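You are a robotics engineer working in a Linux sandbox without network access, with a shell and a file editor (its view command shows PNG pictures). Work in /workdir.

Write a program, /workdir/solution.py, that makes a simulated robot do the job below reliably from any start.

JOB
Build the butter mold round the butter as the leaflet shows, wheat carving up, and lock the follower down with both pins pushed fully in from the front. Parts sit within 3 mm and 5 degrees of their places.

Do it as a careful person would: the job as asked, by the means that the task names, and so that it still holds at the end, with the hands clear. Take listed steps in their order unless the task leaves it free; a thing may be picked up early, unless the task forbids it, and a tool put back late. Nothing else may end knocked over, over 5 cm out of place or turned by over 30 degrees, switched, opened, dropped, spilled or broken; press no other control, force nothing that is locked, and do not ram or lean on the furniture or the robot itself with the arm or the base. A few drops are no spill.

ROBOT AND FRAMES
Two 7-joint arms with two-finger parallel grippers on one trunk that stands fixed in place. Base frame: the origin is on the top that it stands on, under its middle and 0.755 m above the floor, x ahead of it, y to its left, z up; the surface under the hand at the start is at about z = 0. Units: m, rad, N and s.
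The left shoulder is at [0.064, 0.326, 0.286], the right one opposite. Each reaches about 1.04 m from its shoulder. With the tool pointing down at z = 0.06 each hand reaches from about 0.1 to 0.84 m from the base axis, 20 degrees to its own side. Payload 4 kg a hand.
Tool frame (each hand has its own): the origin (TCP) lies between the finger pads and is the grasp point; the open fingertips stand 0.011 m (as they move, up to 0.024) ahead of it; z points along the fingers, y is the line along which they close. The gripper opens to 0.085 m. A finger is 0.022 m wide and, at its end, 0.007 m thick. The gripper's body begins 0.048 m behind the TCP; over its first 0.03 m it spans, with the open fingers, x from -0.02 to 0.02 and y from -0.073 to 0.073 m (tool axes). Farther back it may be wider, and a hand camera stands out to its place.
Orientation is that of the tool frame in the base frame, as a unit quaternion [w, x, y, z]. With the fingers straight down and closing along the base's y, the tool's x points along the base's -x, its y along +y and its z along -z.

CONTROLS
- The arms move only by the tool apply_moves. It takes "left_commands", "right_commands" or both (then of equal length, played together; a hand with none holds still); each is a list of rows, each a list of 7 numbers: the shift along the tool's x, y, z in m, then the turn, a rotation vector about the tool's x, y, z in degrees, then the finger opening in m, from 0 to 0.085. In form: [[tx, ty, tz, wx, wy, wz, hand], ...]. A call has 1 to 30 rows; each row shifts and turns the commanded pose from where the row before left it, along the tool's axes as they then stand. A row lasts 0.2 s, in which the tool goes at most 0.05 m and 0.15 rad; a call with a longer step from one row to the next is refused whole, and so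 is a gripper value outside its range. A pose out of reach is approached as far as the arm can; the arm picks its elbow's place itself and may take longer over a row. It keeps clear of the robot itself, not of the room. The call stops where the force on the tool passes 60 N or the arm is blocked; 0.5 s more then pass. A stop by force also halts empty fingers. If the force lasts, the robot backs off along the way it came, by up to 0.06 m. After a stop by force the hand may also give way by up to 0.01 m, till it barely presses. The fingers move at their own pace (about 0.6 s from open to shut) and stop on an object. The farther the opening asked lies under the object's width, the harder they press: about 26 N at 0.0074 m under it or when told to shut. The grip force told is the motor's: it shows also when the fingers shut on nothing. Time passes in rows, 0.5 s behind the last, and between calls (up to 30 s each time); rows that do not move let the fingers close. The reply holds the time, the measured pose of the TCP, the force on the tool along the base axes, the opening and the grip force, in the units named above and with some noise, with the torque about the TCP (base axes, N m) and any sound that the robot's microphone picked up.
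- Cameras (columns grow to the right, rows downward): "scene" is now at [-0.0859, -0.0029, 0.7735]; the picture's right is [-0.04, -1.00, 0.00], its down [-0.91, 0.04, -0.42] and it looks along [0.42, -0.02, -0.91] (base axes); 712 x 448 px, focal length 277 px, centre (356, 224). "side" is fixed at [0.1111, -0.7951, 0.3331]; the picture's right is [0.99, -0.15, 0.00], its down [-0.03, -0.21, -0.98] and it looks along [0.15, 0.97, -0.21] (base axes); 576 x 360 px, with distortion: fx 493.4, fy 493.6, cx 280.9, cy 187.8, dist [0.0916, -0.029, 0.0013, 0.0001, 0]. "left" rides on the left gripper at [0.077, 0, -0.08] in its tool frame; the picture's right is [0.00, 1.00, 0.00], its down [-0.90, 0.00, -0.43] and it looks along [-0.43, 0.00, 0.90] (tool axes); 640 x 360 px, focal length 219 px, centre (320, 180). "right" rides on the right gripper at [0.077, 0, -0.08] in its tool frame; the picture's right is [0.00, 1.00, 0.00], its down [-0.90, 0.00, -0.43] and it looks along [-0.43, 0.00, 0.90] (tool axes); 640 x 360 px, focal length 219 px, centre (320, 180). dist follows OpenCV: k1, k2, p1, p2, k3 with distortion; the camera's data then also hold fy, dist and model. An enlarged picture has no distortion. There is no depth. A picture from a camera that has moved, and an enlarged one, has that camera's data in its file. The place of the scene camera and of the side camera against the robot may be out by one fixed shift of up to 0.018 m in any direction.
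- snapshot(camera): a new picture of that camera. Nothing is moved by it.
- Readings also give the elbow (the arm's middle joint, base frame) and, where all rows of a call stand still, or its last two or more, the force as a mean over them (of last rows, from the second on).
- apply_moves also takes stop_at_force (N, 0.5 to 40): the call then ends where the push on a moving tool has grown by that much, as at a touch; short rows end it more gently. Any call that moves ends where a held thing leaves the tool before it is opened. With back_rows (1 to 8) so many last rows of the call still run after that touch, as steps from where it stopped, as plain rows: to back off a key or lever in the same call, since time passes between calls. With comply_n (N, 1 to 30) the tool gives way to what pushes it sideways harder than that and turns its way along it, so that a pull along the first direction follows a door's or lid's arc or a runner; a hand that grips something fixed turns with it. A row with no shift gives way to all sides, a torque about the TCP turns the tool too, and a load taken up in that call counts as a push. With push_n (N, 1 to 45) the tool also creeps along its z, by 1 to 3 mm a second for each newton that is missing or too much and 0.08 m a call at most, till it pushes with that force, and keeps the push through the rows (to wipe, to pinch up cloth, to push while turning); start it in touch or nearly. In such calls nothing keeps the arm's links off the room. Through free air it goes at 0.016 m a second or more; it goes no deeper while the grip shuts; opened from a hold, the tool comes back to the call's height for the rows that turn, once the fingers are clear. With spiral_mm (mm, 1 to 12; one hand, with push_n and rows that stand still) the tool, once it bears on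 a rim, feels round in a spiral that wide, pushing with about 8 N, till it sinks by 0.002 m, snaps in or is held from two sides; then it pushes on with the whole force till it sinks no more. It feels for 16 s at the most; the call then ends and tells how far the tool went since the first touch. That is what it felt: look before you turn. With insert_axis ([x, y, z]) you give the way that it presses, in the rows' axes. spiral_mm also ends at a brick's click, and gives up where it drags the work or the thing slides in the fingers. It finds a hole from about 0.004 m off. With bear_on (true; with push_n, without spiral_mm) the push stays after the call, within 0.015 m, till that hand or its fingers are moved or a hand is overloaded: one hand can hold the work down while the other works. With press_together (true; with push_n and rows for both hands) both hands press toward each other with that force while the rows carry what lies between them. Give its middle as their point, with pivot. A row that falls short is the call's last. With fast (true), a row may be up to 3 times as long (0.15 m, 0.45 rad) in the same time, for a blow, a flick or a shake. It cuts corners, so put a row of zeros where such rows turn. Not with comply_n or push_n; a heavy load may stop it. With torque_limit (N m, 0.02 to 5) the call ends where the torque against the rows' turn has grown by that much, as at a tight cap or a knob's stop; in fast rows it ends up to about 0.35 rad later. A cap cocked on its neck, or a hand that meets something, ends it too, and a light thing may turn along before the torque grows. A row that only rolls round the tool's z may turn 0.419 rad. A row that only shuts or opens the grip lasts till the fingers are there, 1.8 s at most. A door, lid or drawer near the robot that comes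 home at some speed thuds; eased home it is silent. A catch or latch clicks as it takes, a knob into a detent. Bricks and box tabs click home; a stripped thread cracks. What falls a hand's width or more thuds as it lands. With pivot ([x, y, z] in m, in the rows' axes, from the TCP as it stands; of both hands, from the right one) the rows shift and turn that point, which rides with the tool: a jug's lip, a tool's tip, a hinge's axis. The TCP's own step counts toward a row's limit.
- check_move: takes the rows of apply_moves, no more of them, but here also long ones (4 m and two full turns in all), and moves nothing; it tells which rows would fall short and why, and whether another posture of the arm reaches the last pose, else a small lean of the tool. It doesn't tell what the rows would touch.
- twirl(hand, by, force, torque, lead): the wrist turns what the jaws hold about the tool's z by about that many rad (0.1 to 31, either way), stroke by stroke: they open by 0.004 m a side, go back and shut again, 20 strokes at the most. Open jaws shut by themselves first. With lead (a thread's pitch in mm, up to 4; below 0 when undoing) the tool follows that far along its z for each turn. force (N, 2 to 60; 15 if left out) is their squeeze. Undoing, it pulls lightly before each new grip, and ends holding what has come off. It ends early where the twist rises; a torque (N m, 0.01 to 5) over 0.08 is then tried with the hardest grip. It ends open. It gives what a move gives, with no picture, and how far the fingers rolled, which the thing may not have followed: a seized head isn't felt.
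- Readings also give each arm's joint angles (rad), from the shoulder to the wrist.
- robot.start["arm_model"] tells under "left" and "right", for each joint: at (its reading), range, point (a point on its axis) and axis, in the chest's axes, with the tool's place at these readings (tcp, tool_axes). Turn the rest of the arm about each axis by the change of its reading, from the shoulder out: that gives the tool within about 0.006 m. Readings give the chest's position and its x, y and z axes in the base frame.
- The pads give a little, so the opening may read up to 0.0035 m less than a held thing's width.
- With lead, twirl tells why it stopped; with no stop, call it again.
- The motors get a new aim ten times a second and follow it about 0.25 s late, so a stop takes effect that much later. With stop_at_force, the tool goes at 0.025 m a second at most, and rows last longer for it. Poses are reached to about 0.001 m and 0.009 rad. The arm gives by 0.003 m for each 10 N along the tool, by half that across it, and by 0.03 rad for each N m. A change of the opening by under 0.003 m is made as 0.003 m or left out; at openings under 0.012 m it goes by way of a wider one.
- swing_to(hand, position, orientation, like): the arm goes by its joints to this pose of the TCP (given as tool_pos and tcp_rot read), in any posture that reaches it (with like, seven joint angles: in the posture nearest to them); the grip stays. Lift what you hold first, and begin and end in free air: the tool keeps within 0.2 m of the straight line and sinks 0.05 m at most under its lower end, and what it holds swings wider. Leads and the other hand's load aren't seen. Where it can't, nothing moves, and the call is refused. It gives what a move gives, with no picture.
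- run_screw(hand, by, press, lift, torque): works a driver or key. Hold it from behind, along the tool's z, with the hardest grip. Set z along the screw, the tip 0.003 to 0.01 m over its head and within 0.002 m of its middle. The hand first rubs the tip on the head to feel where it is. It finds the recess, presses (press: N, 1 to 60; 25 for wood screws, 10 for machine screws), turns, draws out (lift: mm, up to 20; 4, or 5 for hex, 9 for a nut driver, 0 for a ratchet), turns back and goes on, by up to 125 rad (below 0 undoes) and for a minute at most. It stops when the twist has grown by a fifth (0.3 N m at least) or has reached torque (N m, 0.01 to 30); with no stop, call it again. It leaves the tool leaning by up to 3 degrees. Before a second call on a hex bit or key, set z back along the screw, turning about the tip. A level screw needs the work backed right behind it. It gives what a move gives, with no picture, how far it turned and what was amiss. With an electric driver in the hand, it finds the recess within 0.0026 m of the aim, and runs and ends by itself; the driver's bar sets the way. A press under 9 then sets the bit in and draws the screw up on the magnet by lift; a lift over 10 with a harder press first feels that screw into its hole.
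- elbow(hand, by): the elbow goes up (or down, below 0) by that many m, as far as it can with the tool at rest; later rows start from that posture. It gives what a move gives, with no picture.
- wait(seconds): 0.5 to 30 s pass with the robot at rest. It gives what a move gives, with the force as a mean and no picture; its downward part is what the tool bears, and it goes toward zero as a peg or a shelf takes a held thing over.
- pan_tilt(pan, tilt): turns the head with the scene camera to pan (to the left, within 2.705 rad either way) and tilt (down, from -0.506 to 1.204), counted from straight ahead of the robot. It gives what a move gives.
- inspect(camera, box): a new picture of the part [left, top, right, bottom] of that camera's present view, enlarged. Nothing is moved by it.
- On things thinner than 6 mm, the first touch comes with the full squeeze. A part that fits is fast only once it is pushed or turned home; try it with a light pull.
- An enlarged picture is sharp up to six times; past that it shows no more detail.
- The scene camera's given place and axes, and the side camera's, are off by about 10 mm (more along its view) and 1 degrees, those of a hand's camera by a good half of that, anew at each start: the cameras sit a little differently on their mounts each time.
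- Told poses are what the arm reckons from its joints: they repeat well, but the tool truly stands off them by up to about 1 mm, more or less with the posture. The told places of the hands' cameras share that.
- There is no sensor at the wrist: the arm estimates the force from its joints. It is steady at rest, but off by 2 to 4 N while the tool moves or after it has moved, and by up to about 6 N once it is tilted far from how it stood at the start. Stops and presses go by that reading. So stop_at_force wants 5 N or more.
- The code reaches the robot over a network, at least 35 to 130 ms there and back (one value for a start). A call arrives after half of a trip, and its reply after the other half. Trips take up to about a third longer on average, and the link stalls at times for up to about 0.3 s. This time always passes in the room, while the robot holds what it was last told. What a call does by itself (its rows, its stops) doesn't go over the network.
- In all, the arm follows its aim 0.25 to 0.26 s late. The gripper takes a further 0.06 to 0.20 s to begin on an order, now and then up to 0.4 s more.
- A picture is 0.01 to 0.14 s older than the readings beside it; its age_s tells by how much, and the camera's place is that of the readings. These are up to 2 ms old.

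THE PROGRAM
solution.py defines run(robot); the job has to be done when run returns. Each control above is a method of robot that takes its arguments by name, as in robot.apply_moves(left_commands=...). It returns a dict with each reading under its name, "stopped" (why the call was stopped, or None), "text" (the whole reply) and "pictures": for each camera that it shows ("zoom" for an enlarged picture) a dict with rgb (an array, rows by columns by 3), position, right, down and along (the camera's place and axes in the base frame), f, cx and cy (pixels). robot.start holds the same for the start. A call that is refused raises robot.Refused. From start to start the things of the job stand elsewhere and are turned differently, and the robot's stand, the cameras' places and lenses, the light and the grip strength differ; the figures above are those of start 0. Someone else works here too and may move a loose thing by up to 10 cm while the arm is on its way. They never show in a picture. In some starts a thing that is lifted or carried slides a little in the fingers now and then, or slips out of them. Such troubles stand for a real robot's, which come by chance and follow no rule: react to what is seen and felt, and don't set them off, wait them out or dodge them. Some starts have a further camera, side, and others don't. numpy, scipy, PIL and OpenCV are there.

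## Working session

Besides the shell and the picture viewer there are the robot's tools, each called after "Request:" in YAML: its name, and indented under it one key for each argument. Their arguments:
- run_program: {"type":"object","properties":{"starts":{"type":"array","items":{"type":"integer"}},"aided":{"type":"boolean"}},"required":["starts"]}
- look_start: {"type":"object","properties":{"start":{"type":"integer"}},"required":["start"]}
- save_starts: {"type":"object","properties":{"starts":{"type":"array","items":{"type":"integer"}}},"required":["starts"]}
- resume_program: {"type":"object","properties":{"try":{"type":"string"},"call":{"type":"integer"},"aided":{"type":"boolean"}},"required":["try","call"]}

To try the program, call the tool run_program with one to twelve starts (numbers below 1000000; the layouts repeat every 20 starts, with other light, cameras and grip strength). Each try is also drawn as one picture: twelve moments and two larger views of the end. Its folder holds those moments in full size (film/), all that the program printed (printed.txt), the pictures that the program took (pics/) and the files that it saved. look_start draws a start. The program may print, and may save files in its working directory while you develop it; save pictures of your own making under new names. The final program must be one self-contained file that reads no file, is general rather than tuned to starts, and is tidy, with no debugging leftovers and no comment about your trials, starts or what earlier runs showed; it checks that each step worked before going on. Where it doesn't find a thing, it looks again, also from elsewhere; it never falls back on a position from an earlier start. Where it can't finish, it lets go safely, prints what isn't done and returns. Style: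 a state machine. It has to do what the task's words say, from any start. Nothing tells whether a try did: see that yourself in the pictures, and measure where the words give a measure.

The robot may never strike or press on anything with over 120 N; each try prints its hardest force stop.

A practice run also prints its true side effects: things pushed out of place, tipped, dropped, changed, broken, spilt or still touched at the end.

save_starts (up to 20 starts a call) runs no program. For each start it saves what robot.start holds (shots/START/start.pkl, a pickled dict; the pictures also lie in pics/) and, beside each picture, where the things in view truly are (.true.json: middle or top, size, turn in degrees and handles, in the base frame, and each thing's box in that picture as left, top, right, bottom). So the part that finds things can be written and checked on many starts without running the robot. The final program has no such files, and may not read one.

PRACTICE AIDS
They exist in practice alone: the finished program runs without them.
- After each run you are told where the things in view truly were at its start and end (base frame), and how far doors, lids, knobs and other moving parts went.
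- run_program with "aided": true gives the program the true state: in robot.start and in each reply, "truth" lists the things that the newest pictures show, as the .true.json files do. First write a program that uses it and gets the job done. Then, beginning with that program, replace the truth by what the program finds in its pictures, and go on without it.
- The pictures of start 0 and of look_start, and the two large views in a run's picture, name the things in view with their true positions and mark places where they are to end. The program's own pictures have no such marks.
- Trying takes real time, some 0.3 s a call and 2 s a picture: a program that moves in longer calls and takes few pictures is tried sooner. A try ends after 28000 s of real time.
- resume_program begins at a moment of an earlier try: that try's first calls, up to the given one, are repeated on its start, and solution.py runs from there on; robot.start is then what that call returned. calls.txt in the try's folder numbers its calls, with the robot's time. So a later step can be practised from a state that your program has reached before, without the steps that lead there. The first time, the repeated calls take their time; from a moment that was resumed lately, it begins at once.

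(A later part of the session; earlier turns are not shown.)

```bash
cd /workdir; cat > summ.py <<'E'
import json,glob,pickle
import numpy as np
for s in range(20):
    seen={}
    for f in glob.glob(f'shots/{s}/pics/*.true.json'):
        for t in json.load(open(f))['things']:
            if 'centre' not in t or 'size' not in t:
                print('   ODD',t); continue
            seen[(t['name'],tuple(t['centre']))]=t
    d=pickle.load(open(f'shots/{s}/start.pkl','rb'))
    b=[t for t in seen.values() if 'board' in t['name']][0]
    print('==',s,len(d['pictures']),d['left_tool_pos'],d['right_tool_pos'],d['head pan, tilt'],'board',b['centre'],b['yaw'], 'f',[ (k,v['f'],v['rgb'].shape[:2]) for k,v in d['pictures'].items()])
    print('    ',' | '.join(f"{k[0].split()[-2][:4] if ' ' in k[0] else k[0][:4]} {np.round(np.array(k[1])[:2]-b['centre'][:2],3).tolist()} {seen[k]['yaw']:.0f}{' tilt'+str(seen[k]['tilt']) if seen[k]['tilt'] not in (0,90) else ''}" for k in sorted(seen) if 'cand' not in k[0] and 'board' not in k[0]))
E
python3 summ.py
```

```text
== 0 4 [0.3946, 0.2368, 0.3405] [0.4395, -0.1347, 0.3141] [-0.038, 1.138] board [0.3, 0.03, 0.017] -90.0 f [('scene', 277.4, (448, 712)), ('right', 219.1, (360, 640)), ('left', 219.1, (360, 640)), ('side', 493.4, (360, 576))]
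     whea [-0.132, 0.193] 142 tilt11 | foll [0.0, 0.155] 0 | leaf [0.365, 0.07] -90 | lock [-0.064, -0.245] -90 | lock [-0.064, -0.17] -90 | side [0.03, -0.215] -90 | side [0.095, -0.215] -90 | end [0.055, 0.22] 0 | end [0.055, 0.285] 0 | soap [-0.035, 0.0] -90 | work [0.088, 0.065] -90
== 1 4 [0.4229, 0.1802, 0.3217] [0.4304, -0.1635, 0.3452] [-0.147, 1.047] board [0.25, -0.02, 0.017] -90.0 f [('scene', 268.9, (448, 712)), ('right', 219.1, (360, 640)), ('left', 219.1, (360, 640)), ('side', 447.2, (360, 576))]
     whea [-0.062, 0.285] -97 | foll [0.0, 0.155] 0 | leaf [0.365, 0.07] -90 | lock [-0.064, -0.245] -90 | lock [-0.064, -0.17] -90 | side [0.03, -0.215] -90 | side [0.095, -0.215] -90 | end [0.055, 0.22] 0 | end [0.055, 0.285] 0 | soap [-0.035, 0.0] -90 | work [0.088, 0.065] -90
== 2 4 [0.4102, 0.2085, 0.3068] [0.42, -0.1867, 0.3167] [-0.127, 1.201] board [0.25, -0.02, 0.017] -90.0 f [('scene', 316.5, (448, 712)), ('right', 219.1, (360, 640)), ('left', 219.1, (360, 640)), ('side', 473.0, (360, 576))]
     whea [-0.051, 0.272] -86 | foll [0.0, 0.155] 0 | leaf [0.365, 0.07] -90 | lock [-0.064, -0.245] -90 | lock [-0.064, -0.17] -90 | side [0.03, -0.215] -90 | side [0.095, -0.215] -90 | end [0.055, 0.22] 0 | end [0.055, 0.285] 0 | soap [-0.035, 0.0] -90 | work [0.105, -0.001] -96
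== 3 4 [0.4102, 0.2069, 0.3305] [0.4301, -0.1616, 0.3565] [0.019, 1.089] board [0.3, -0.02, 0.017] -90.0 f [('scene', 316.8, (448, 712)), ('right', 219.1, (360, 640)), ('left', 219.1, (360, 640)), ('side', 493.4, (360, 576))]
     whea [-0.078, 0.277] 60 | foll [0.0, 0.155] 0 | leaf [0.365, 0.07] -90 | lock [-0.064, -0.245] -90 | lock [-0.064, -0.17] -90 | side [0.03, -0.215] -90 | side [0.095, -0.215] -90 | end [0.055, 0.22] 0 | end [0.055, 0.285] 0 | soap [-0.035, 0.0] -90 | work [0.09, 0.049] -105
== 4 4 [0.4619, 0.2869, 0.3076] [0.3749, -0.029, 0.3589] [0.175, 1.065] board [0.3, 0.03, 0.017] -90.0 f [('scene', 295.2, (448, 712)), ('right', 219.1, (360, 640)), ('left', 219.1, (360, 640)), ('side', 466.7, (360, 576))]
     whea [-0.104, 0.287] 178 | foll [0.0, 0.155] 0 | leaf [0.365, 0.07] -90 | lock [-0.064, -0.245] -90 | lock [-0.064, -0.17] -90 | side [0.03, -0.215] -90 | side [0.095, -0.215] -90 | end [0.055, 0.22] 0 | end [0.055, 0.285] 0 | soap [-0.035, 0.0] -90 | work [0.088, 0.065] -90
== 5 4 [0.5028, 0.2079, 0.2845] [0.4257, -0.1733, 0.2603] [0.342, 1.012] board [0.25, -0.02, 0.017] -90.0 f [('scene', 296.3, (448, 712)), ('right', 219.1, (360, 640)), ('left', 219.1, (360, 640)), ('side', 474.1, (360, 576))]
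     whea [-0.069, 0.279] 55 | foll [0.0, 0.155] 0 | leaf [0.365, 0.07] -90 | lock [-0.064, -0.245] -90 | lock [-0.064, -0.17] -90 | side [0.03, -0.215] -90 | side [0.095, -0.215] -90 | end [0.055, 0.22] 0 | end [0.055, 0.285] 0 | soap [-0.035, 0.0] -90 | work [0.088, 0.065] -90
== 6 4 [0.3837, 0.2542, 0.3471] [0.4511, -0.0896, 0.2808] [0.188, 1.094] board [0.3, 0.03, 0.017] -90.0 f [('scene', 281.8, (448, 712)), ('right', 219.1, (360, 640)), ('left', 219.1, (360, 640)), ('side', 482.2, (360, 576))]
     whea [-0.124, 0.195] -109 | foll [0.0, 0.155] 0 | leaf [0.365, 0.07] -90 | lock [-0.064, -0.245] -90 | lock [-0.064, -0.17] -90 | side [0.03, -0.215] -90 | side [0.095, -0.215] -90 | end [0.055, 0.22] 0 | end [0.055, 0.285] 0 | soap [-0.035, 0.0] -90 | work [0.088, 0.065] -90
   ODD {'name': 'serving turntable', 'centre': [0.621, -0.582, 0.022], 'moves': 'turns', 'axis': [0.0, 0.0, 1.0], 'pivot': [0.621, -0.582, 0.016], 'now': -0.0, 'shut_open': [0.0, 360.0]}
   ODD {'name': 'serving turntable', 'centre': [0.621, -0.582, 0.022], 'moves': 'turns', 'axis': [0.0, 0.0, 1.0], 'pivot': [0.621, -0.582, 0.016], 'now': -0.0, 'shut_open': [0.0, 360.0], 'box': [453, 105, 527, 161]}
   ODD {'name': 'serving turntable', 'centre': [0.621, -0.582, 0.022], 'moves': 'turns', 'axis': [0.0, 0.0, 1.0], 'pivot': [0.621, -0.582, 0.016], 'now': -0.0, 'shut_open': [0.0, 360.0], 'box': [62, 142, 219, 268]}
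   ODD {'name': 'serving turntable', 'centre': [0.621, -0.582, 0.022], 'moves': 'turns', 'axis': [0.0, 0.0, 1.0], 'pivot': [0.621, -0.582, 0.016], 'now': -0.0, 'shut_open': [0.0, 360.0], 'box': [0, 204, 28, 271]}
== 7 4 [0.4351, 0.1481, 0.2922] [0.4694, -0.2742, 0.2686] [-0.131, 1.091] board [0.3, -0.07, 0.017] -90.0 f [('scene', 286.3, (448, 712)), ('right', 219.1, (360, 640)), ('left', 219.1, (360, 640)), ('side', 493.4, (360, 576))]
     whea [-0.075, 0.25] -90 | foll [0.0, 0.155] 0 | leaf [0.365, 0.07] -90 | lock [-0.064, -0.245] -90 | lock [-0.064, -0.17] -90 | side [0.03, -0.215] -90 | side [0.095, -0.215] -90 | end [0.055, 0.22] 0 | end [0.055, 0.285] 0 | soap [-0.035, 0.0] -90 | work [0.088, 0.065] -90
== 8 4 [0.3769, 0.2636, 0.3461] [0.4459, -0.1101, 0.3303] [0.213, 1.107] board [0.3, 0.03, 0.017] -90.0 f [('scene', 265.6, (448, 712)), ('right', 219.1, (360, 640)), ('left', 219.1, (360, 640)), ('side', 493.4, (360, 576))]
     whea [-0.12, 0.199] -37 | foll [0.008, 0.173] -180 | leaf [0.365, 0.07] -90 | lock [-0.064, -0.245] -90 | lock [-0.064, -0.17] -90 | side [0.03, -0.215] -90 | side [0.095, -0.215] -90 | end [0.055, 0.22] 0 | end [0.055, 0.285] 0 | soap [-0.035, 0.0] -90 | work [0.088, 0.065] -90
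== 9 4 [0.4687, 0.2753, 0.2853] [0.4168, -0.1939, 0.3469] [0.009, 1.15] board [0.3, -0.02, 0.017] -90.0 f [('scene', 333.9, (448, 712)), ('right', 219.1, (360, 640)), ('left', 219.1, (360, 640)), ('side', 493.4, (360, 576))]
     whea [-0.102, 0.279] 76 | foll [0.0, 0.155] 0 | leaf [0.365, 0.07] -90 | lock [-0.064, -0.245] -90 | lock [-0.064, -0.17] -90 | side [0.03, -0.215] -90 | side [0.095, -0.215] -90 | end [0.055, 0.22] 0 | end [0.055, 0.285] 0 | soap [-0.035, 0.0] -90 | work [0.088, 0.065] -90
   ODD {'name': 'serving turntable', 'centre': [0.528, -0.52, 0.022], 'moves': 'turns', 'axis': [0.0, 0.0, 1.0], 'pivot': [0.528, -0.52, 0.016], 'now': -0.0, 'shut_open': [0.0, 360.0], 'box': [140, 131, 238, 161]}
   ODD {'name': 'serving turntable', 'centre': [0.528, -0.52, 0.022], 'moves': 'turns', 'axis': [0.0, 0.0, 1.0], 'pivot': [0.528, -0.52, 0.016], 'now': -0.0, 'shut_open': [0.0, 360.0], 'box': [508, 108, 602, 184]}
   ODD {'name': 'serving turntable', 'centre': [0.528, -0.52, 0.022], 'moves': 'turns', 'axis': [0.0, 0.0, 1.0], 'pivot': [0.528, -0.52, 0.016], 'now': -0.0, 'shut_open': [0.0, 360.0], 'box': [72, 75, 242, 227]}
   ODD {'name': 'serving turntable', 'centre': [0.528, -0.52, 0.022], 'moves': 'turns', 'axis': [0.0, 0.0, 1.0], 'pivot': [0.528, -0.52, 0.016], 'now': -0.0, 'shut_open': [0.0, 360.0]}
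== 10 4 [0.5351, 0.0937, 0.256] [0.4772, -0.2596, 0.2717] [0.08, 1.178] board [0.25, -0.07, 0.017] -90.0 f [('scene', 311.3, (448, 712)), ('right', 219.1, (360, 640)), ('left', 219.1, (360, 640)), ('side', 493.4, (360, 576))]
     whea [-0.077, 0.285] -104 | foll [0.0, 0.155] 0 | leaf [0.365, 0.07] -90 | lock [-0.064, -0.245] -90 | lock [-0.064, -0.17] -90 | side [0.03, -0.215] -90 | side [0.095, -0.215] -90 | end [0.055, 0.22] 0 | end [0.055, 0.285] 0 | soap [-0.035, 0.0] -90 | work [0.088, 0.065] -90
   ODD {'name': 'serving turntable', 'centre': [0.589, -0.537, 0.022], 'moves': 'turns', 'axis': [0.0, 0.0, 1.0], 'pivot': [0.589, -0.537, 0.016], 'now': -0.0, 'shut_open': [0.0, 360.0], 'box': [112, 157, 208, 184]}
   ODD {'name': 'serving turntable', 'centre': [0.589, -0.537, 0.022], 'moves': 'turns', 'axis': [0.0, 0.0, 1.0], 'pivot': [0.589, -0.537, 0.016], 'now': -0.0, 'shut_open': [0.0, 360.0], 'box': [485, 87, 580, 160]}
   ODD {'name': 'serving turntable', 'centre': [0.589, -0.537, 0.022], 'moves': 'turns', 'axis': [0.0, 0.0, 1.0], 'pivot': [0.589, -0.537, 0.016], 'now': -0.0, 'shut_open': [0.0, 360.0], 'box': [119, 137, 264, 258]}
   ODD {'name': 'serving turntable', 'centre': [0.589, -0.537, 0.022], 'moves': 'turns', 'axis': [0.0, 0.0, 1.0], 'pivot': [0.589, -0.537, 0.016], 'now': -0.0, 'shut_open': [0.0, 360.0], 'box': [0, 156, 23, 232]}
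== 11 4 [0.5355, 0.0898, 0.2674] [0.4539, -0.2993, 0.2856] [-0.045, 1.11] board [0.25, -0.07, 0.017] -90.0 f [('scene', 355.3, (448, 712)), ('right', 219.1, (360, 640)), ('left', 219.1, (360, 640)), ('side', 475.0, (360, 576))]
     whea [-0.097, 0.264] -70 | foll [0.0, 0.155] 0 | leaf [0.365, 0.07] -90 | lock [-0.064, -0.245] -90 | lock [-0.064, -0.17] -90 | side [0.03, -0.215] -90 | side [0.095, -0.215] -90 | end [0.055, 0.22] 0 | end [0.055, 0.285] 0 | soap [-0.035, 0.0] -90 | work [0.088, 0.065] -90
== 12 4 [0.4883, 0.3142, 0.286] [0.4412, -0.1293, 0.2971] [0.129, 1.173] board [0.3, 0.03, 0.017] -90.0 f [('scene', 309.6, (448, 712)), ('right', 219.1, (360, 640)), ('left', 219.1, (360, 640)), ('side', 491.8, (360, 576))]
     whea [-0.126, 0.214] -158 tilt12 | foll [0.0, 0.155] 0 | leaf [0.365, 0.07] -90 | lock [-0.064, -0.245] -90 | lock [-0.064, -0.17] -90 | side [0.03, -0.215] -90 | side [0.095, -0.215] -90 | end [0.055, 0.22] 0 | end [0.055, 0.285] 0 | soap [-0.035, 0.0] -90 | work [0.088, 0.065] -90
   ODD {'name': 'serving turntable', 'centre': [0.615, -0.673, 0.022], 'moves': 'turns', 'axis': [0.0, 0.0, 1.0], 'pivot': [0.615, -0.673, 0.016], 'now': -0.0, 'shut_open': [0.0, 360.0], 'box': [122, 109, 212, 142]}
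   ODD {'name': 'serving turntable', 'centre': [0.615, -0.673, 0.022], 'moves': 'turns', 'axis': [0.0, 0.0, 1.0], 'pivot': [0.615, -0.673, 0.016], 'now': -0.0, 'shut_open': [0.0, 360.0], 'box': [473, 99, 528, 152]}
   ODD {'name': 'serving turntable', 'centre': [0.615, -0.673, 0.022], 'moves': 'turns', 'axis': [0.0, 0.0, 1.0], 'pivot': [0.615, -0.673, 0.016], 'now': -0.0, 'shut_open': [0.0, 360.0], 'box': [157, 127, 279, 235]}
   ODD {'name': 'serving turntable', 'centre': [0.615, -0.673, 0.022], 'moves': 'turns', 'axis': [0.0, 0.0, 1.0], 'pivot': [0.615, -0.673, 0.016], 'now': -0.0, 'shut_open': [0.0, 360.0], 'box': [0, 142, 70, 240]}
== 13 4 [0.4584, 0.0343, 0.365] [0.478, -0.461, 0.365] [-0.127, 1.087] board [0.3, -0.12, 0.017] -90.0 f [('scene', 285.0, (448, 712)), ('right', 219.1, (360, 640)), ('left', 219.1, (360, 640)), ('side', 454.1, (360, 576))]
     whea [-0.095, 0.274] 159 | foll [0.0, 0.155] 0 | leaf [0.365, 0.07] -90 | lock [-0.064, -0.245] -90 | lock [-0.064, -0.17] -90 | side [0.03, -0.215] -90 | side [0.095, -0.215] -90 | end [0.055, 0.22] 0 | end [0.055, 0.285] 0 | soap [-0.035, 0.0] -90 | work [0.087, 0.001] 75
== 14 4 [0.4301, 0.1609, 0.275] [0.3601, -0.108, 0.3596] [0.019, 1.101] board [0.3, -0.02, 0.017] -90.0 f [('scene', 279.0, (448, 712)), ('right', 219.1, (360, 640)), ('left', 219.1, (360, 640)), ('side', 493.4, (360, 576))]
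     whea [-0.088, 0.276] -140 | foll [0.0, 0.155] 0 | leaf [0.365, 0.07] -90 | lock [-0.064, -0.245] -90 | lock [-0.064, -0.17] -90 | side [0.03, -0.215] -90 | side [0.095, -0.215] -90 | end [0.055, 0.22] 0 | end [0.055, 0.285] 0 | soap [-0.035, 0.0] -90 | work [0.088, 0.065] -90
== 15 4 [0.3672, 0.2768, 0.3447] [0.4372, -0.1443, 0.3416] [-0.133, 1.201] board [0.3, 0.03, 0.017] -90.0 f [('scene', 288.1, (448, 712)), ('right', 219.1, (360, 640)), ('left', 219.1, (360, 640)), ('side', 493.4, (360, 576))]
     whea [-0.131, 0.185] -129 tilt12 | foll [0.0, 0.155] 0 | leaf [0.365, 0.07] -90 | lock [-0.064, -0.245] -90 | lock [-0.064, -0.17] -90 | side [0.03, -0.215] -90 | side [0.095, -0.215] -90 | end [0.055, 0.22] 0 | end [0.055, 0.285] 0 | soap [-0.035, 0.0] -90 | work [0.088, 0.065] -90
== 16 4 [0.3619, 0.1028, 0.365] [0.4066, -0.2152, 0.3531] [0.049, 1.096] board [0.3, -0.07, 0.017] -90.0 f [('scene', 275.3, (448, 712)), ('right', 219.1, (360, 640)), ('left', 219.1, (360, 640)), ('side', 493.4, (360, 576))]
     whea [-0.094, 0.303] -113 | foll [0.0, 0.155] 0 | leaf [0.365, 0.07] -90 | lock [-0.064, -0.245] -90 | lock [-0.064, -0.17] -90 | side [0.03, -0.215] -90 | side [0.095, -0.215] -90 | end [0.055, 0.22] 0 | end [0.055, 0.285] 0 | soap [-0.035, 0.0] -90 | work [0.102, 0.111] -85
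== 17 4 [0.4303, 0.1626, 0.3026] [0.4698, -0.2744, 0.3116] [0.136, 1.157] board [0.3, -0.07, 0.017] -90.0 f [('scene', 327.8, (448, 712)), ('right', 219.1, (360, 640)), ('left', 219.1, (360, 640)), ('side', 436.7, (360, 576))]
     whea [-0.093, 0.307] 59 | foll [0.0, 0.155] 0 | leaf [0.365, 0.07] -90 | lock [-0.064, -0.245] -90 | lock [-0.064, -0.17] -90 | side [0.03, -0.215] -90 | side [0.095, -0.215] -90 | end [0.055, 0.22] 0 | end [0.055, 0.285] 0 | soap [-0.035, 0.0] -90 | work [0.08, 0.027] 82
== 18 4 [0.4102, 0.2083, 0.3175] [0.419, -0.189, 0.3247] [0.166, 1.145] board [0.25, -0.02, 0.017] -90.0 f [('scene', 314.4, (448, 712)), ('right', 219.1, (360, 640)), ('left', 219.1, (360, 640)), ('side', 444.3, (360, 576))]
     whea [-0.077, 0.274] -132 | foll [0.0, 0.155] 0 | leaf [0.365, 0.07] -90 | lock [-0.064, -0.245] -90 | lock [-0.064, -0.17] -90 | side [0.03, -0.215] -90 | side [0.095, -0.215] -90 | end [0.055, 0.22] 0 | end [0.055, 0.285] 0 | soap [-0.035, 0.0] -90 | work [0.102, 0.029] 102
   ODD {'name': 'serving turntable', 'centre': [0.557, -0.465, 0.022], 'moves': 'turns', 'axis': [0.0, 0.0, 1.0], 'pivot': [0.557, -0.465, 0.016], 'now': -0.0, 'shut_open': [0.0, 360.0], 'box': [158, 146, 244, 171]}
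   ODD {'name': 'serving turntable', 'centre': [0.557, -0.465, 0.022], 'moves': 'turns', 'axis': [0.0, 0.0, 1.0], 'pivot': [0.557, -0.465, 0.016], 'now': -0.0, 'shut_open': [0.0, 360.0], 'box': [510, 123, 601, 196]}
   ODD {'name': 'serving turntable', 'centre': [0.557, -0.465, 0.022], 'moves': 'turns', 'axis': [0.0, 0.0, 1.0], 'pivot': [0.557, -0.465, 0.016], 'now': -0.0, 'shut_open': [0.0, 360.0], 'box': [28, 121, 202, 259]}
   ODD {'name': 'serving turntable', 'centre': [0.557, -0.465, 0.022], 'moves': 'turns', 'axis': [0.0, 0.0, 1.0], 'pivot': [0.557, -0.465, 0.016], 'now': -0.0, 'shut_open': [0.0, 360.0], 'box': [0, 124, 92, 231]}
== 19 4 [0.4252, 0.1765, 0.3603] [0.4394, -0.1353, 0.26] [0.166, 1.152] board [0.25, -0.02, 0.017] -90.0 f [('scene', 295.3, (448, 712)), ('right', 219.1, (360, 640)), ('left', 219.1, (360, 640)), ('side', 447.1, (360, 576))]
     whea [-0.07, 0.309] 28 | foll [0.0, 0.155] 0 | leaf [0.365, 0.07] -90 | lock [-0.064, -0.245] -90 | lock [-0.064, -0.17] -90 | side [0.03, -0.215] -90 | side [0.095, -0.215] -90 | end [0.055, 0.22] 0 | end [0.055, 0.285] 0 | soap [-0.035, 0.0] -90 | work [0.088, 0.065] -90
```

View /workdir/v/sc0.png

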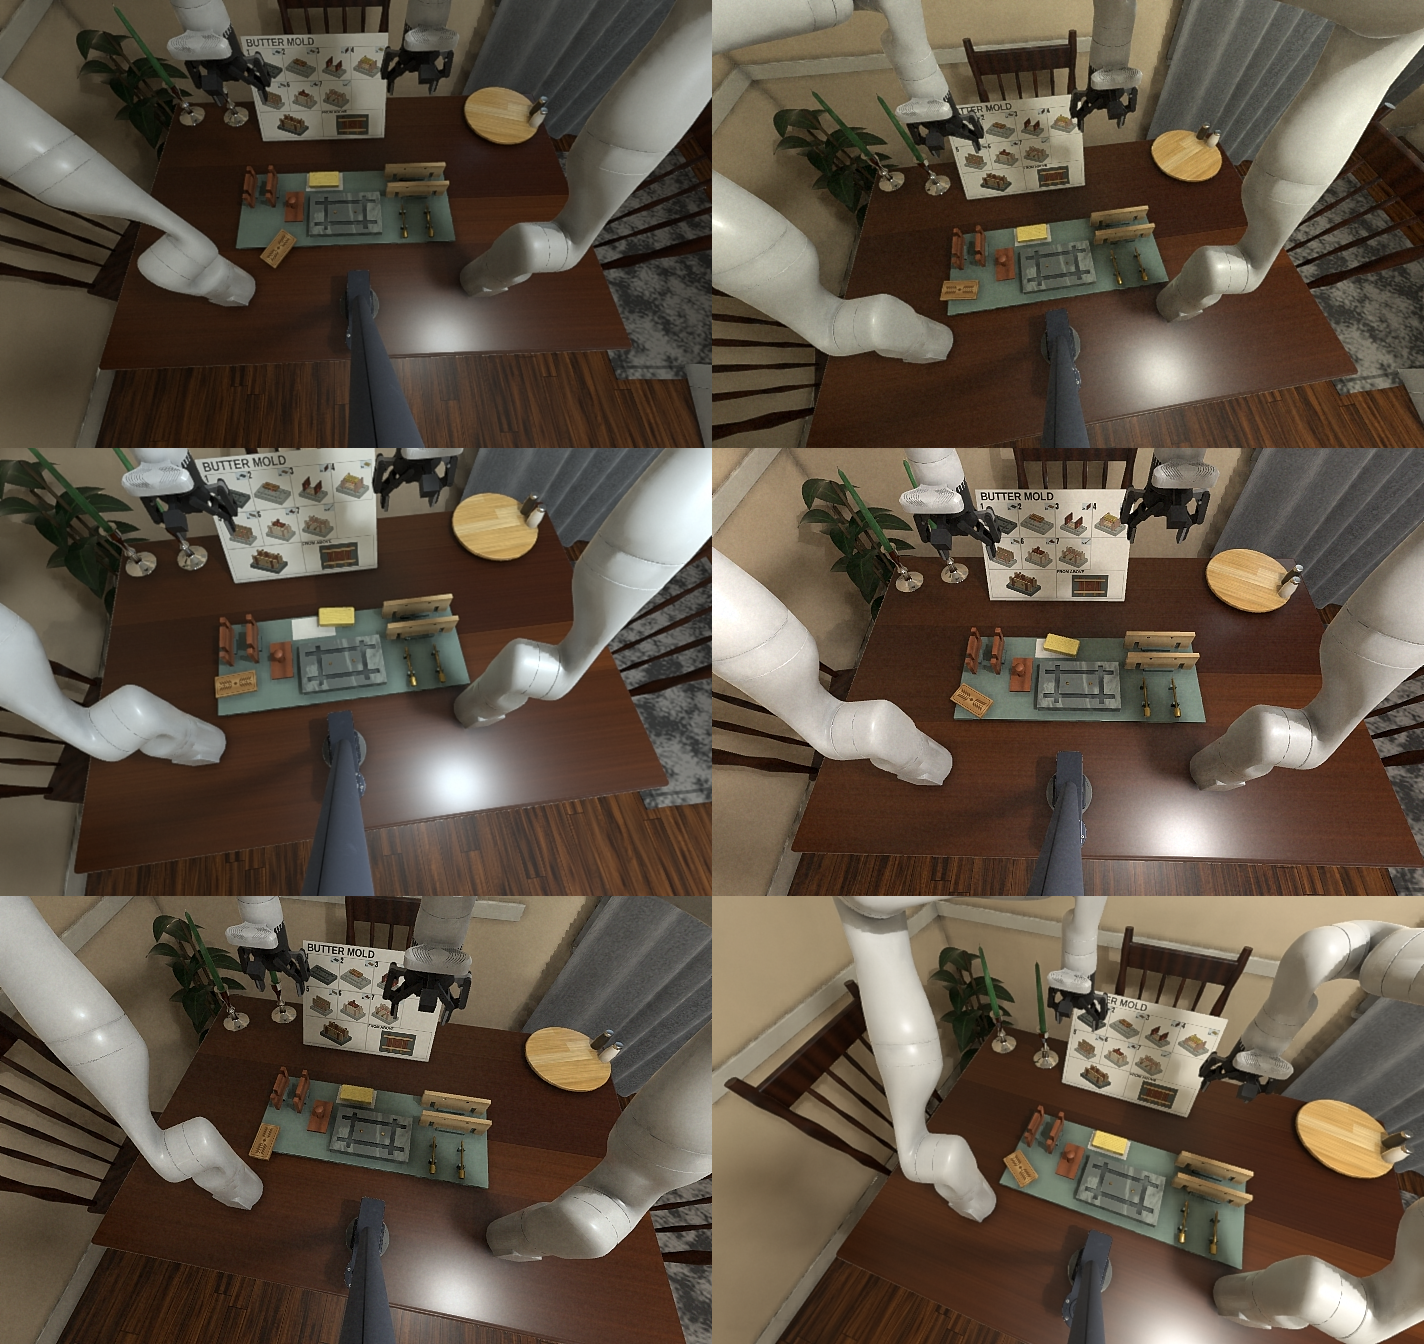

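```bash
cd /workdir; cat > lib0.py <<'E'
import numpy as np, cv2, pickle
from scipy.spatial.transform import Rotation as Rot
def qR(q): return Rot.from_quat([q[1],q[2],q[3],q[0]]).as_matrix()
def Rq(R):
    q=Rot.from_matrix(R).as_quat(); return [q[3],q[0],q[1],q[2]]
DOWN=np.array([[-1,0,0],[0,1,0],[0,0,-1.]])
def Rz(d): return Rot.from_euler('z',d,degrees=True).as_matrix()
def Ry(d): return Rot.from_euler('y',d,degrees=True).as_matrix()
def Rx(d): return Rot.from_euler('x',d,degrees=True).as_matrix()
class B:
    def __init__(s,robot):
        s.r=robot; s.last=robot.start; s.n=0
        s.w={h:0.085 for h in('left','right')}
    def pose(s,h): return np.array(s.last[h+'_tool_pos']),qR(s.last[h+'_tcp_rot'])
    def rows(s,h,p,R,w,step=0.04):
        p0,R0=s.pose(h)
        rv=Rot.from_matrix(R0.T@R).as_rotvec()
        n=int(max(1,np.ceil(np.linalg.norm(p-p0)/step),np.ceil(np.linalg.norm(rv)/0.13)))
        out=[];Rc=R0
        for i in range(n):
            out.append(list(Rc.T@(p-p0)/n)+list(np.degrees(rv/n))+[w]); Rc=Rc@Rot.from_rotvec(rv/n).as_matrix()
        return out
    def go(s,h,p,R,w=None,step=0.04,**kw):
        if w is not None: s.w[h]=w
        rows=s.rows(h,np.array(p,float),R,s.w[h],step)
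        for i in range(0,len(rows),30):
            s.last=s.r.apply_moves(**{h+'_commands':rows[i:i+30]},**kw)
        print(h,p,'->',s.last[h+'_tool_pos'],s.last['stopped'],s.last[h+'_joint angles'])
        return s.last
    def zoom(s,cam,box,name):
        r=s.r.inspect(camera=cam,box=list(box)); pic=r['pictures']['zoom']
        cv2.imwrite(name+'.png',pic['rgb'][...,::-1]); pickle.dump(pic,open(name+'.pkl','wb')); return pic
    def snap(s,cam,name):
        r=s.r.snapshot(camera=cam); pic=r['pictures'][cam]
        cv2.imwrite(name+'.png',pic['rgb'][...,::-1]); pickle.dump(pic,open(name+'.pkl','wb')); return pic
E
cat lib0.py > solution.py; cat >> solution.py <<'E'
def run(robot):
    b=B(robot)
    print([m for m in dir(robot) if not m.startswith('_')])
    r=b.go('left',[0.36,0.36,0.34],DOWN)
    print(r['text']); print(r.keys(), r['pictures'].keys())
    b.go('right',[0.36,-0.25,0.34],DOWN)
    b.snap('scene','scene')
    p=b.zoom('scene',[235,28,395,145],'leaf'); print({k:v for k,v in p.items() if k!='rgb'},p['rgb'].shape)
    b.zoom('scene',[240,45,320,95],'leaf1')
    b.zoom('scene',[312,45,392,95],'leaf2')
    b.zoom('scene',[250,80,355,112],'leaf3')
    b.zoom('scene',[260,105,390,142],'leaf4')
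    b.zoom('scene',[230,155,465,275],'board')
    b.zoom('scene',[300,170,400,245],'slab')
    b.zoom('scene',[235,160,320,275],'leftparts')
    b.zoom('scene',[380,155,460,245],'rightparts')
    b.zoom('side',[240,230,480,360],'side1')
    b.zoom('side',[200,180,400,290],'side2')
    b.zoom('side',[410,100,576,290],'side3')
E
```

```text
(no output)
```

Request:
run_program:
  starts: [0]

```text
start 0: the program ran to its end; ended at 4 s after 15 calls; force stops 0; side effects: none; picture: runs/002_start0/film.png
truly, at the start (base frame, m): carved wheat block middle [0.168, 0.223, 0.017], turned 142.0 degrees; short end wall middle [0.355, 0.315, 0.046], turned 0.0 degrees; long side wall middle [0.33, -0.185, 0.046], turned -90.0 degrees; locking pin middle [0.236, -0.14, 0.03], turned -90.0 degrees; short end wall middle [0.355, 0.25, 0.046], turned 0.0 degrees; long side wall middle [0.395, -0.185, 0.046], turned -90.0 degrees; locking pin middle [0.236, -0.215, 0.03], turned -90.0 degrees; worked butter middle [0.388, 0.095, 0.023], turned -90.0 degrees; follower middle [0.3, 0.185, 0.039], turned 0.0 degrees; dinner candle middle [0.685, 0.422, 0.238], turned 118.0 degrees; butter making board middle [0.3, 0.03, 0.017], turned -90.0 degrees; soapstone slab middle [0.265, 0.03, 0.028], turned -90.0 degrees; leaflet middle [0.665, 0.1, 0.133], turned -90.0 degrees
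truly, at the end (base frame, m): carved wheat block middle [0.168, 0.223, 0.017], turned 142.0 degrees; short end wall middle [0.355, 0.315, 0.046], turned 0.0 degrees; long side wall middle [0.33, -0.185, 0.046], turned -90.0 degrees; locking pin middle [0.236, -0.14, 0.03], turned -90.0 degrees; short end wall middle [0.355, 0.25, 0.046], turned 0.0 degrees; long side wall middle [0.395, -0.185, 0.046], turned -90.0 degrees; locking pin middle [0.236, -0.215, 0.03], turned -90.0 degrees; worked butter middle [0.388, 0.095, 0.023], turned -90.0 degrees; follower middle [0.3, 0.185, 0.039], turned 0.0 degrees; dinner candle middle [0.685, 0.422, 0.238], turned 118.0 degrees; dinner candle middle [0.695, 0.584, 0.238], turned 83.0 degrees; soapstone slab middle [0.265, 0.03, 0.028], turned -90.0 degrees; butter making board middle [0.3, 0.03, 0.017], turned -90.0 degrees
['Refused', 'start']
left [0.36, 0.36, 0.34] -> [0.3601, 0.36, 0.34] None [1.869, -0.721, 1.093, 1.796, 0.634, 1.698, 2.332]
clock: 2.1
left_tool_pos: [0.3601, 0.36, 0.34]
left_tcp_rot: [0.001, -0.001, 1.0, 0.0]
left_force: [-1.0, 0.2, -0.4]
left_ft_torque: [-0.03, -0.16, 0.02]
left_width: 0.0851
left_gripper_force: 0.0
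left_joint angles: [1.869, -0.721, 1.093, 1.796, 0.634, 1.698, 2.332]
left_elbow: [0.1489, 0.5889, 0.6059]
right_tool_pos: [0.4395, -0.1345, 0.314]
right_tcp_rot: [0.0, -0.001, 1.0, 0.0]
right_force: [0.4, 0.2, 0.2]
right_ft_torque: [-0.05, 0.04, 0.02]
right_width: 0.0851
right_gripper_force: 0.1
right_joint angles: [0.005, 0.361, -0.672, 1.475, 0.227, 1.384, 2.454]
right_elbow: [0.2048, -0.336, 0.6811]
left joints allow a turn about the tool's z of: [1.047, -6.283]
chest position: [-0.0002, 0.0001, 0.2858]
chest axes: [[1.0, 0.0, 0.0], [0.0, 1.0, 0.0], [0.0, 0.0, 1.0]]
head pan, tilt: [-0.038, 1.138]
dict_keys(['stopped', 'text', 'clock', 'left_tool_pos', 'left_tcp_rot', 'left_force', 'left_ft_torque', 'left_width', 'left_gripper_force', 'left_joint angles', 'left_elbow', 'right_tool_pos', 'right_tcp_rot', 'right_force', 'right_ft_torque', 'right_width', 'right_gripper_force', 'right_joint angles', 'right_elbow', "left joints allow a turn about the tool's z of", 'chest position', 'chest axes', 'head pan, tilt', 'pictures']) dict_keys([])
right [0.36, -0.25, 0.34] -> [0.3601, -0.25, 0.3404] None [-0.354, 0.021, -0.616, 1.737, 0.01, 1.386, 2.878]
{'position': array([-0.0859, -0.0029,  0.7735]), 'right': array([-0.0392, -0.9992,  0.    ]), 'down': array([-0.9074,  0.0356, -0.4187]), 'along': array([ 0.4184, -0.0164, -0.9081]), 'f': 1062.3, 'cx': 513.0, 'cy': 750.5, 'age_s': 0.039} (448, 712, 3)
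```

```bash
cd /workdir; ls -R runs/002_start0; cat runs/002_start0/calls.txt; cd runs/002_start0; python3 -c "
import cv2,numpy as np,glob
f=lambda n:cv2.imread(glob.glob('**/'+n+'.png',recursive=True)[0])
cv2.imwrite('/workdir/v/a.png',np.vstack([np.hstack([f('leaf1'),f('leaf2')]),np.hstack([f('leaf3'),f('leaf4')])]))
cv2.imwrite('/workdir/v/b.png',np.vstack([np.hstack([f('board'),f('slab')]),np.hstack([f('leftparts'),f('rightparts')])]))
cv2.imwrite('/workdir/v/c.png',np.vstack([f('side1'),f('side2'),f('side3')]))
"
```

```text
runs/002_start0:
board.pkl
board.png
calls.txt
film
film.png
leaf.pkl
leaf.png
leaf1.pkl
leaf1.png
leaf2.pkl
leaf2.png
leaf3.pkl
leaf3.png
leaf4.pkl
leaf4.png
leftparts.pkl
leftparts.png
pics
printed.txt
rightparts.pkl
rightparts.png
scene.pkl
scene.png
side1.pkl
side1.png
side2.pkl
side2.png
side3.pkl
side3.png
slab.pkl
slab.png
solution.py

runs/002_start0/film:
00_0s.png
01_0s.png
02_0s.png
03_4s.png
04_4s.png
05_4s.png
06_4s.png
07_4s.png
08_4s.png
09_4s.png
10_4s.png
11_4s.png

runs/002_start0/pics:
000_left.json
000_left.png
000_right.json
000_right.png
000_scene.json
000_scene.png
000_side.json
000_side.png
003_scene.json
003_scene.png
004_zoom.json
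004_zoom.png
005_zoom.json
005_zoom.png
006_zoom.json
006_zoom.png
007_zoom.json
007_zoom.png
008_zoom.json
008_zoom.png
009_zoom.json
009_zoom.png
010_zoom.json
010_zoom.png
011_zoom.json
011_zoom.png
012_zoom.json
012_zoom.png
013_zoom.json
013_zoom.png
014_zoom.json
014_zoom.png
015_zoom.json
015_zoom.png
1 2.1 s apply_moves
2 3.5 s apply_moves
3 3.5 s snapshot
4 3.6 s inspect
5 3.7 s inspect
6 3.7 s inspect
7 3.8 s inspect
8 3.9 s inspect
9 3.9 s inspect
10 4.0 s inspect
11 4.1 s inspect
12 4.1 s inspect
13 4.2 s inspect
14 4.3 s inspect
15 4.3 s inspect
```

View /workdir/v/a.png

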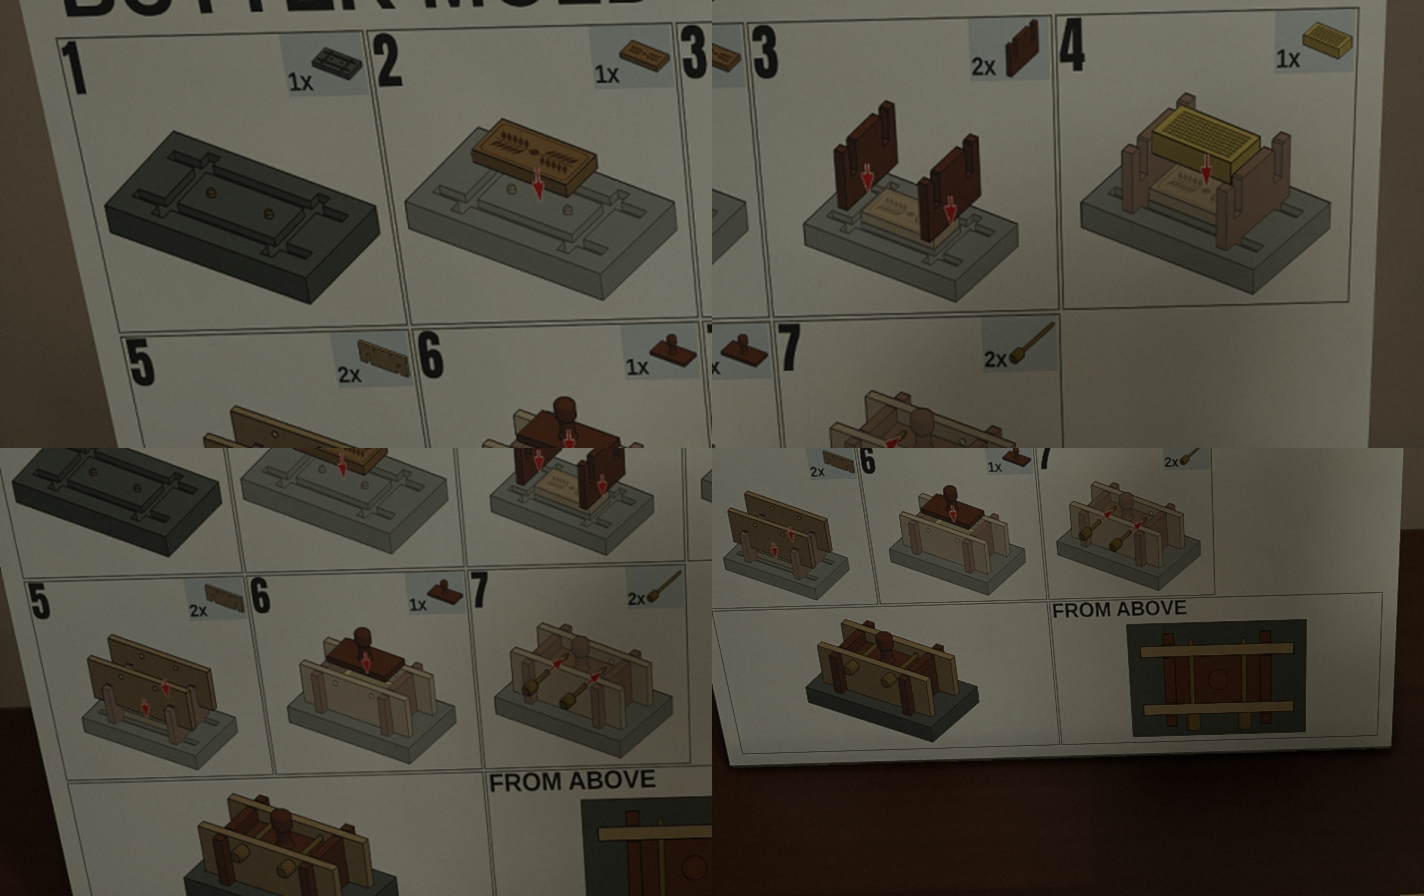

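View /workdir/v/b.png

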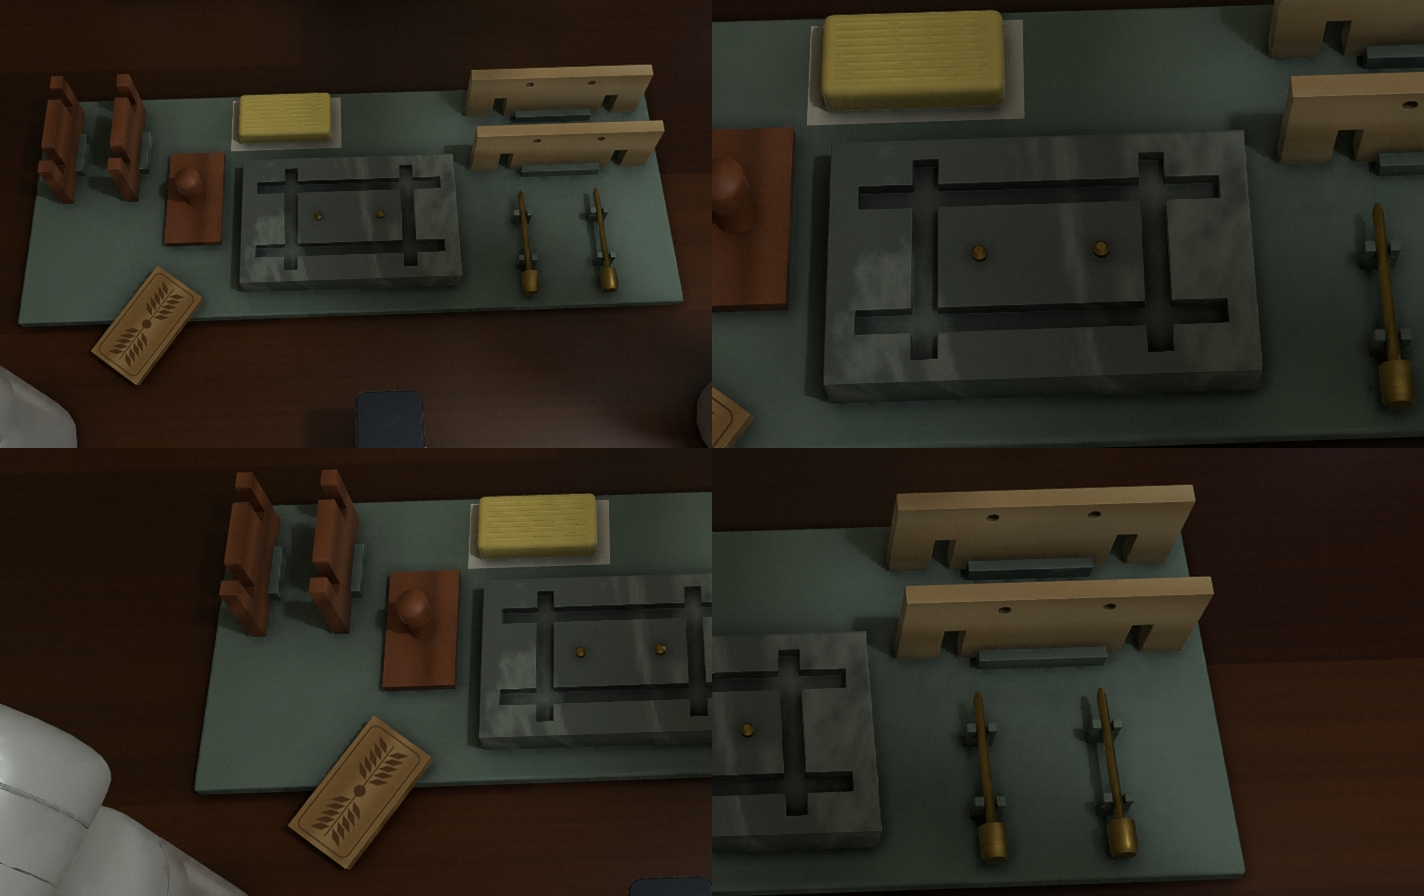

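View /workdir/v/c.png

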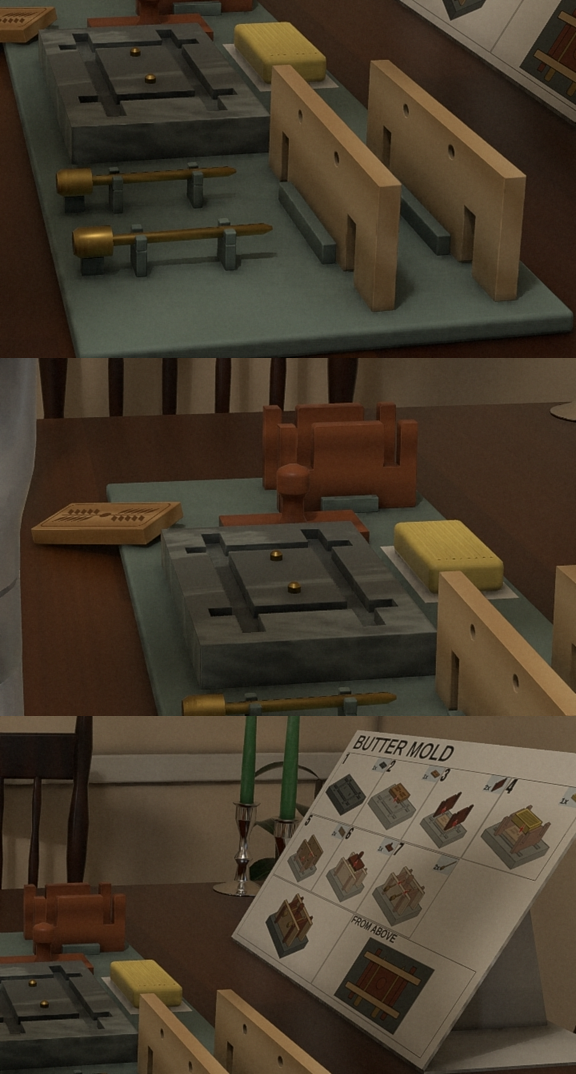

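```bash
cd /workdir; cat lib0.py > solution.py; cat >> solution.py <<'E'
def proj(pic,P):
    d=np.array(P)-pic['position']; z=d@pic['along']
    return np.stack([pic['cx']+pic['f']*(d@pic['right'])/z,pic['cy']+pic['f']*(d@pic['down'])/z],-1)
def run(robot):
    b=B(robot)
    def look(h,name,p,R,zs):
        b.go(h,p,R); b.last=robot.wait(seconds=0.5)
        pic=b.snap(h,name)
        pickle.dump({k:v for k,v in b.last.items() if k!='pictures'},open(name+'_read.pkl','wb'))
        for i,(P,w) in enumerate(zs):
            u,v=proj(pic,P); hh=w*9/16
            u=np.clip(u,w/2,640-w/2); v=np.clip(v,hh/2,360-hh/2)
            b.zoom(h,[int(u-w/2),int(v-hh/2),int(u+w/2),int(v+hh/2)],f'{name}_{i}')
    b.go('right',[0.32,-0.25,0.25],DOWN)
    look('left','s1',[0.265,0.03,0.16],DOWN,[([0.265,0.03,0.044],288),([0.265,0.085,0.044],160),([0.265,-0.025,0.044],160)])
    look('left','s2',[0.265,0.03,0.16],Rz(-90)@DOWN,[([0.265,0.03,0.044],400)])
    look('left','s3',[0.355,0.22,0.13],Rz(-90)@DOWN,[([0.355,0.25,0.05],320),([0.3,0.185,0.03],240)])
    look('left','s4',[0.36,0.26,0.13],DOWN,[([0.355,0.28,0.05],320),([0.3,0.185,0.03],240)])
    look('left','s5',[0.40,0.095,0.11],DOWN,[([0.388,0.095,0.03],240)])
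    b.go('left',[0.3,0.3,0.25],DOWN)
    look('right','r1',[0.31,-0.185,0.13],DOWN,[([0.33,-0.185,0.05],400),([0.33,-0.15,0.05],160)])
    look('right','r2',[0.26,-0.18,0.10],DOWN,[([0.236,-0.18,0.03],320)])
    look('right','r3',[0.236,-0.17,0.12],Rz(90)@DOWN,[([0.236,-0.14,0.03],240),([0.236,-0.215,0.03],240)])
    look('right','r4',[0.265,0.03,0.16],Rz(90)@DOWN,[([0.265,0.03,0.044],400)])
    look('right','r5',[0.265,0.03,0.16],DOWN,[([0.265,0.03,0.044],288)])
    print(robot.check_move(right_commands=b.rows('right',np.array([0.05,-0.0,0.1]),DOWN,0.03,0.02))['text'])
E
```

```text
(no output)
```

Request:
run_program:
  starts: [0]

```text
start 0: the program ran to its end; ended at 38 s after 49 calls; force stops 0; side effects: none; picture: runs/003_start0/film.png
truly, at the start (base frame, m): carved wheat block middle [0.168, 0.223, 0.017], turned 142.0 degrees; short end wall middle [0.355, 0.315, 0.046], turned 0.0 degrees; long side wall middle [0.33, -0.185, 0.046], turned -90.0 degrees; locking pin middle [0.236, -0.14, 0.03], turned -90.0 degrees; short end wall middle [0.355, 0.25, 0.046], turned 0.0 degrees; long side wall middle [0.395, -0.185, 0.046], turned -90.0 degrees; locking pin middle [0.236, -0.215, 0.03], turned -90.0 degrees; worked butter middle [0.388, 0.095, 0.023], turned -90.0 degrees; follower middle [0.3, 0.185, 0.039], turned 0.0 degrees; dinner candle middle [0.685, 0.422, 0.238], turned 118.0 degrees; butter making board middle [0.3, 0.03, 0.017], turned -90.0 degrees; soapstone slab middle [0.265, 0.03, 0.028], turned -90.0 degrees; leaflet middle [0.665, 0.1, 0.133], turned -90.0 degrees
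truly, at the end (base frame, m): carved wheat block middle [0.168, 0.223, 0.017], turned 142.0 degrees; short end wall middle [0.355, 0.315, 0.046], turned 0.0 degrees; long side wall middle [0.33, -0.185, 0.046], turned -90.0 degrees; locking pin middle [0.236, -0.14, 0.03], turned -90.0 degrees; short end wall middle [0.355, 0.25, 0.046], turned 0.0 degrees; long side wall middle [0.395, -0.185, 0.046], turned -90.0 degrees; locking pin middle [0.236, -0.215, 0.03], turned -90.0 degrees; worked butter middle [0.388, 0.095, 0.023], turned -90.0 degrees; follower middle [0.366, 0.182, 0.039], turned 0.0 degrees; soapstone slab middle [0.265, 0.03, 0.028], turned -90.0 degrees; butter making board middle [0.3, 0.03, 0.017], turned -90.0 degrees; leaflet middle [0.665, 0.1, 0.133], turned -90.0 degrees; dinner candle middle [0.685, 0.422, 0.238], turned 118.0 degrees
right [0.32, -0.25, 0.25] -> [0.3197, -0.2502, 0.2507] None [-0.34, -0.002, -0.625, 2.056, -0.002, 1.084, 2.859]
left [0.265, 0.03, 0.16] -> [0.2778, 0.0518, 0.1773] None [3.061, -0.771, 1.618, 2.032, 0.836, 1.21, 1.351]
left [0.265, 0.03, 0.16] -> [0.2787, 0.0507, 0.177] None [3.058, -0.731, 1.655, 2.039, 0.812, 1.162, 1.435]
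left [0.355, 0.22, 0.13] -> [0.3555, 0.2204, 0.1297] None [2.573, -1.211, 1.312, 2.213, 1.131, 1.55, 3.03]
left [0.36, 0.26, 0.13] -> [0.3597, 0.26, 0.1308] None [2.382, -0.941, 1.522, 2.231, 1.023, 1.239, 1.747]
left [0.4, 0.095, 0.11] -> [0.4006, 0.0954, 0.1092] None [2.923, -1.007, 1.744, 1.934, 1.079, 1.241, 1.56]
left [0.3, 0.3, 0.25] -> [0.2989, 0.3, 0.2502] None [2.053, -0.853, 1.002, 2.169, 0.693, 1.531, 1.862]
right [0.31, -0.185, 0.13] -> [0.31, -0.1848, 0.1303] None [0.002, 0.319, -0.639, 2.243, 0.309, 0.663, 2.279]
right [0.26, -0.18, 0.1] -> [0.2596, -0.1806, 0.0998] None [0.159, 0.332, -0.59, 2.403, 0.394, 0.494, 2.068]
right [0.236, -0.17, 0.12] -> [0.2362, -0.1694, 0.1208] None [-0.274, 0.611, -1.417, 2.391, 0.857, 0.85, 2.946]
right [0.265, 0.03, 0.16] -> [0.2643, 0.0296, 0.1589] None [0.297, 0.824, -1.295, 1.813, 0.853, 1.208, 2.848]
right [0.265, 0.03, 0.16] -> [0.2651, 0.0316, 0.1611] None [0.452, 0.6, -0.904, 1.81, 0.552, 1.009, 1.566]
right hand would fall short: row 11, 12 (row 11: the arm would meet the robot's body; short by 0.019 m and 0.0 rad; no clear posture reaches the last pose from here; it does with the tool turned by [-0.524, 0.0, 0.0] rad about the base axes)
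```

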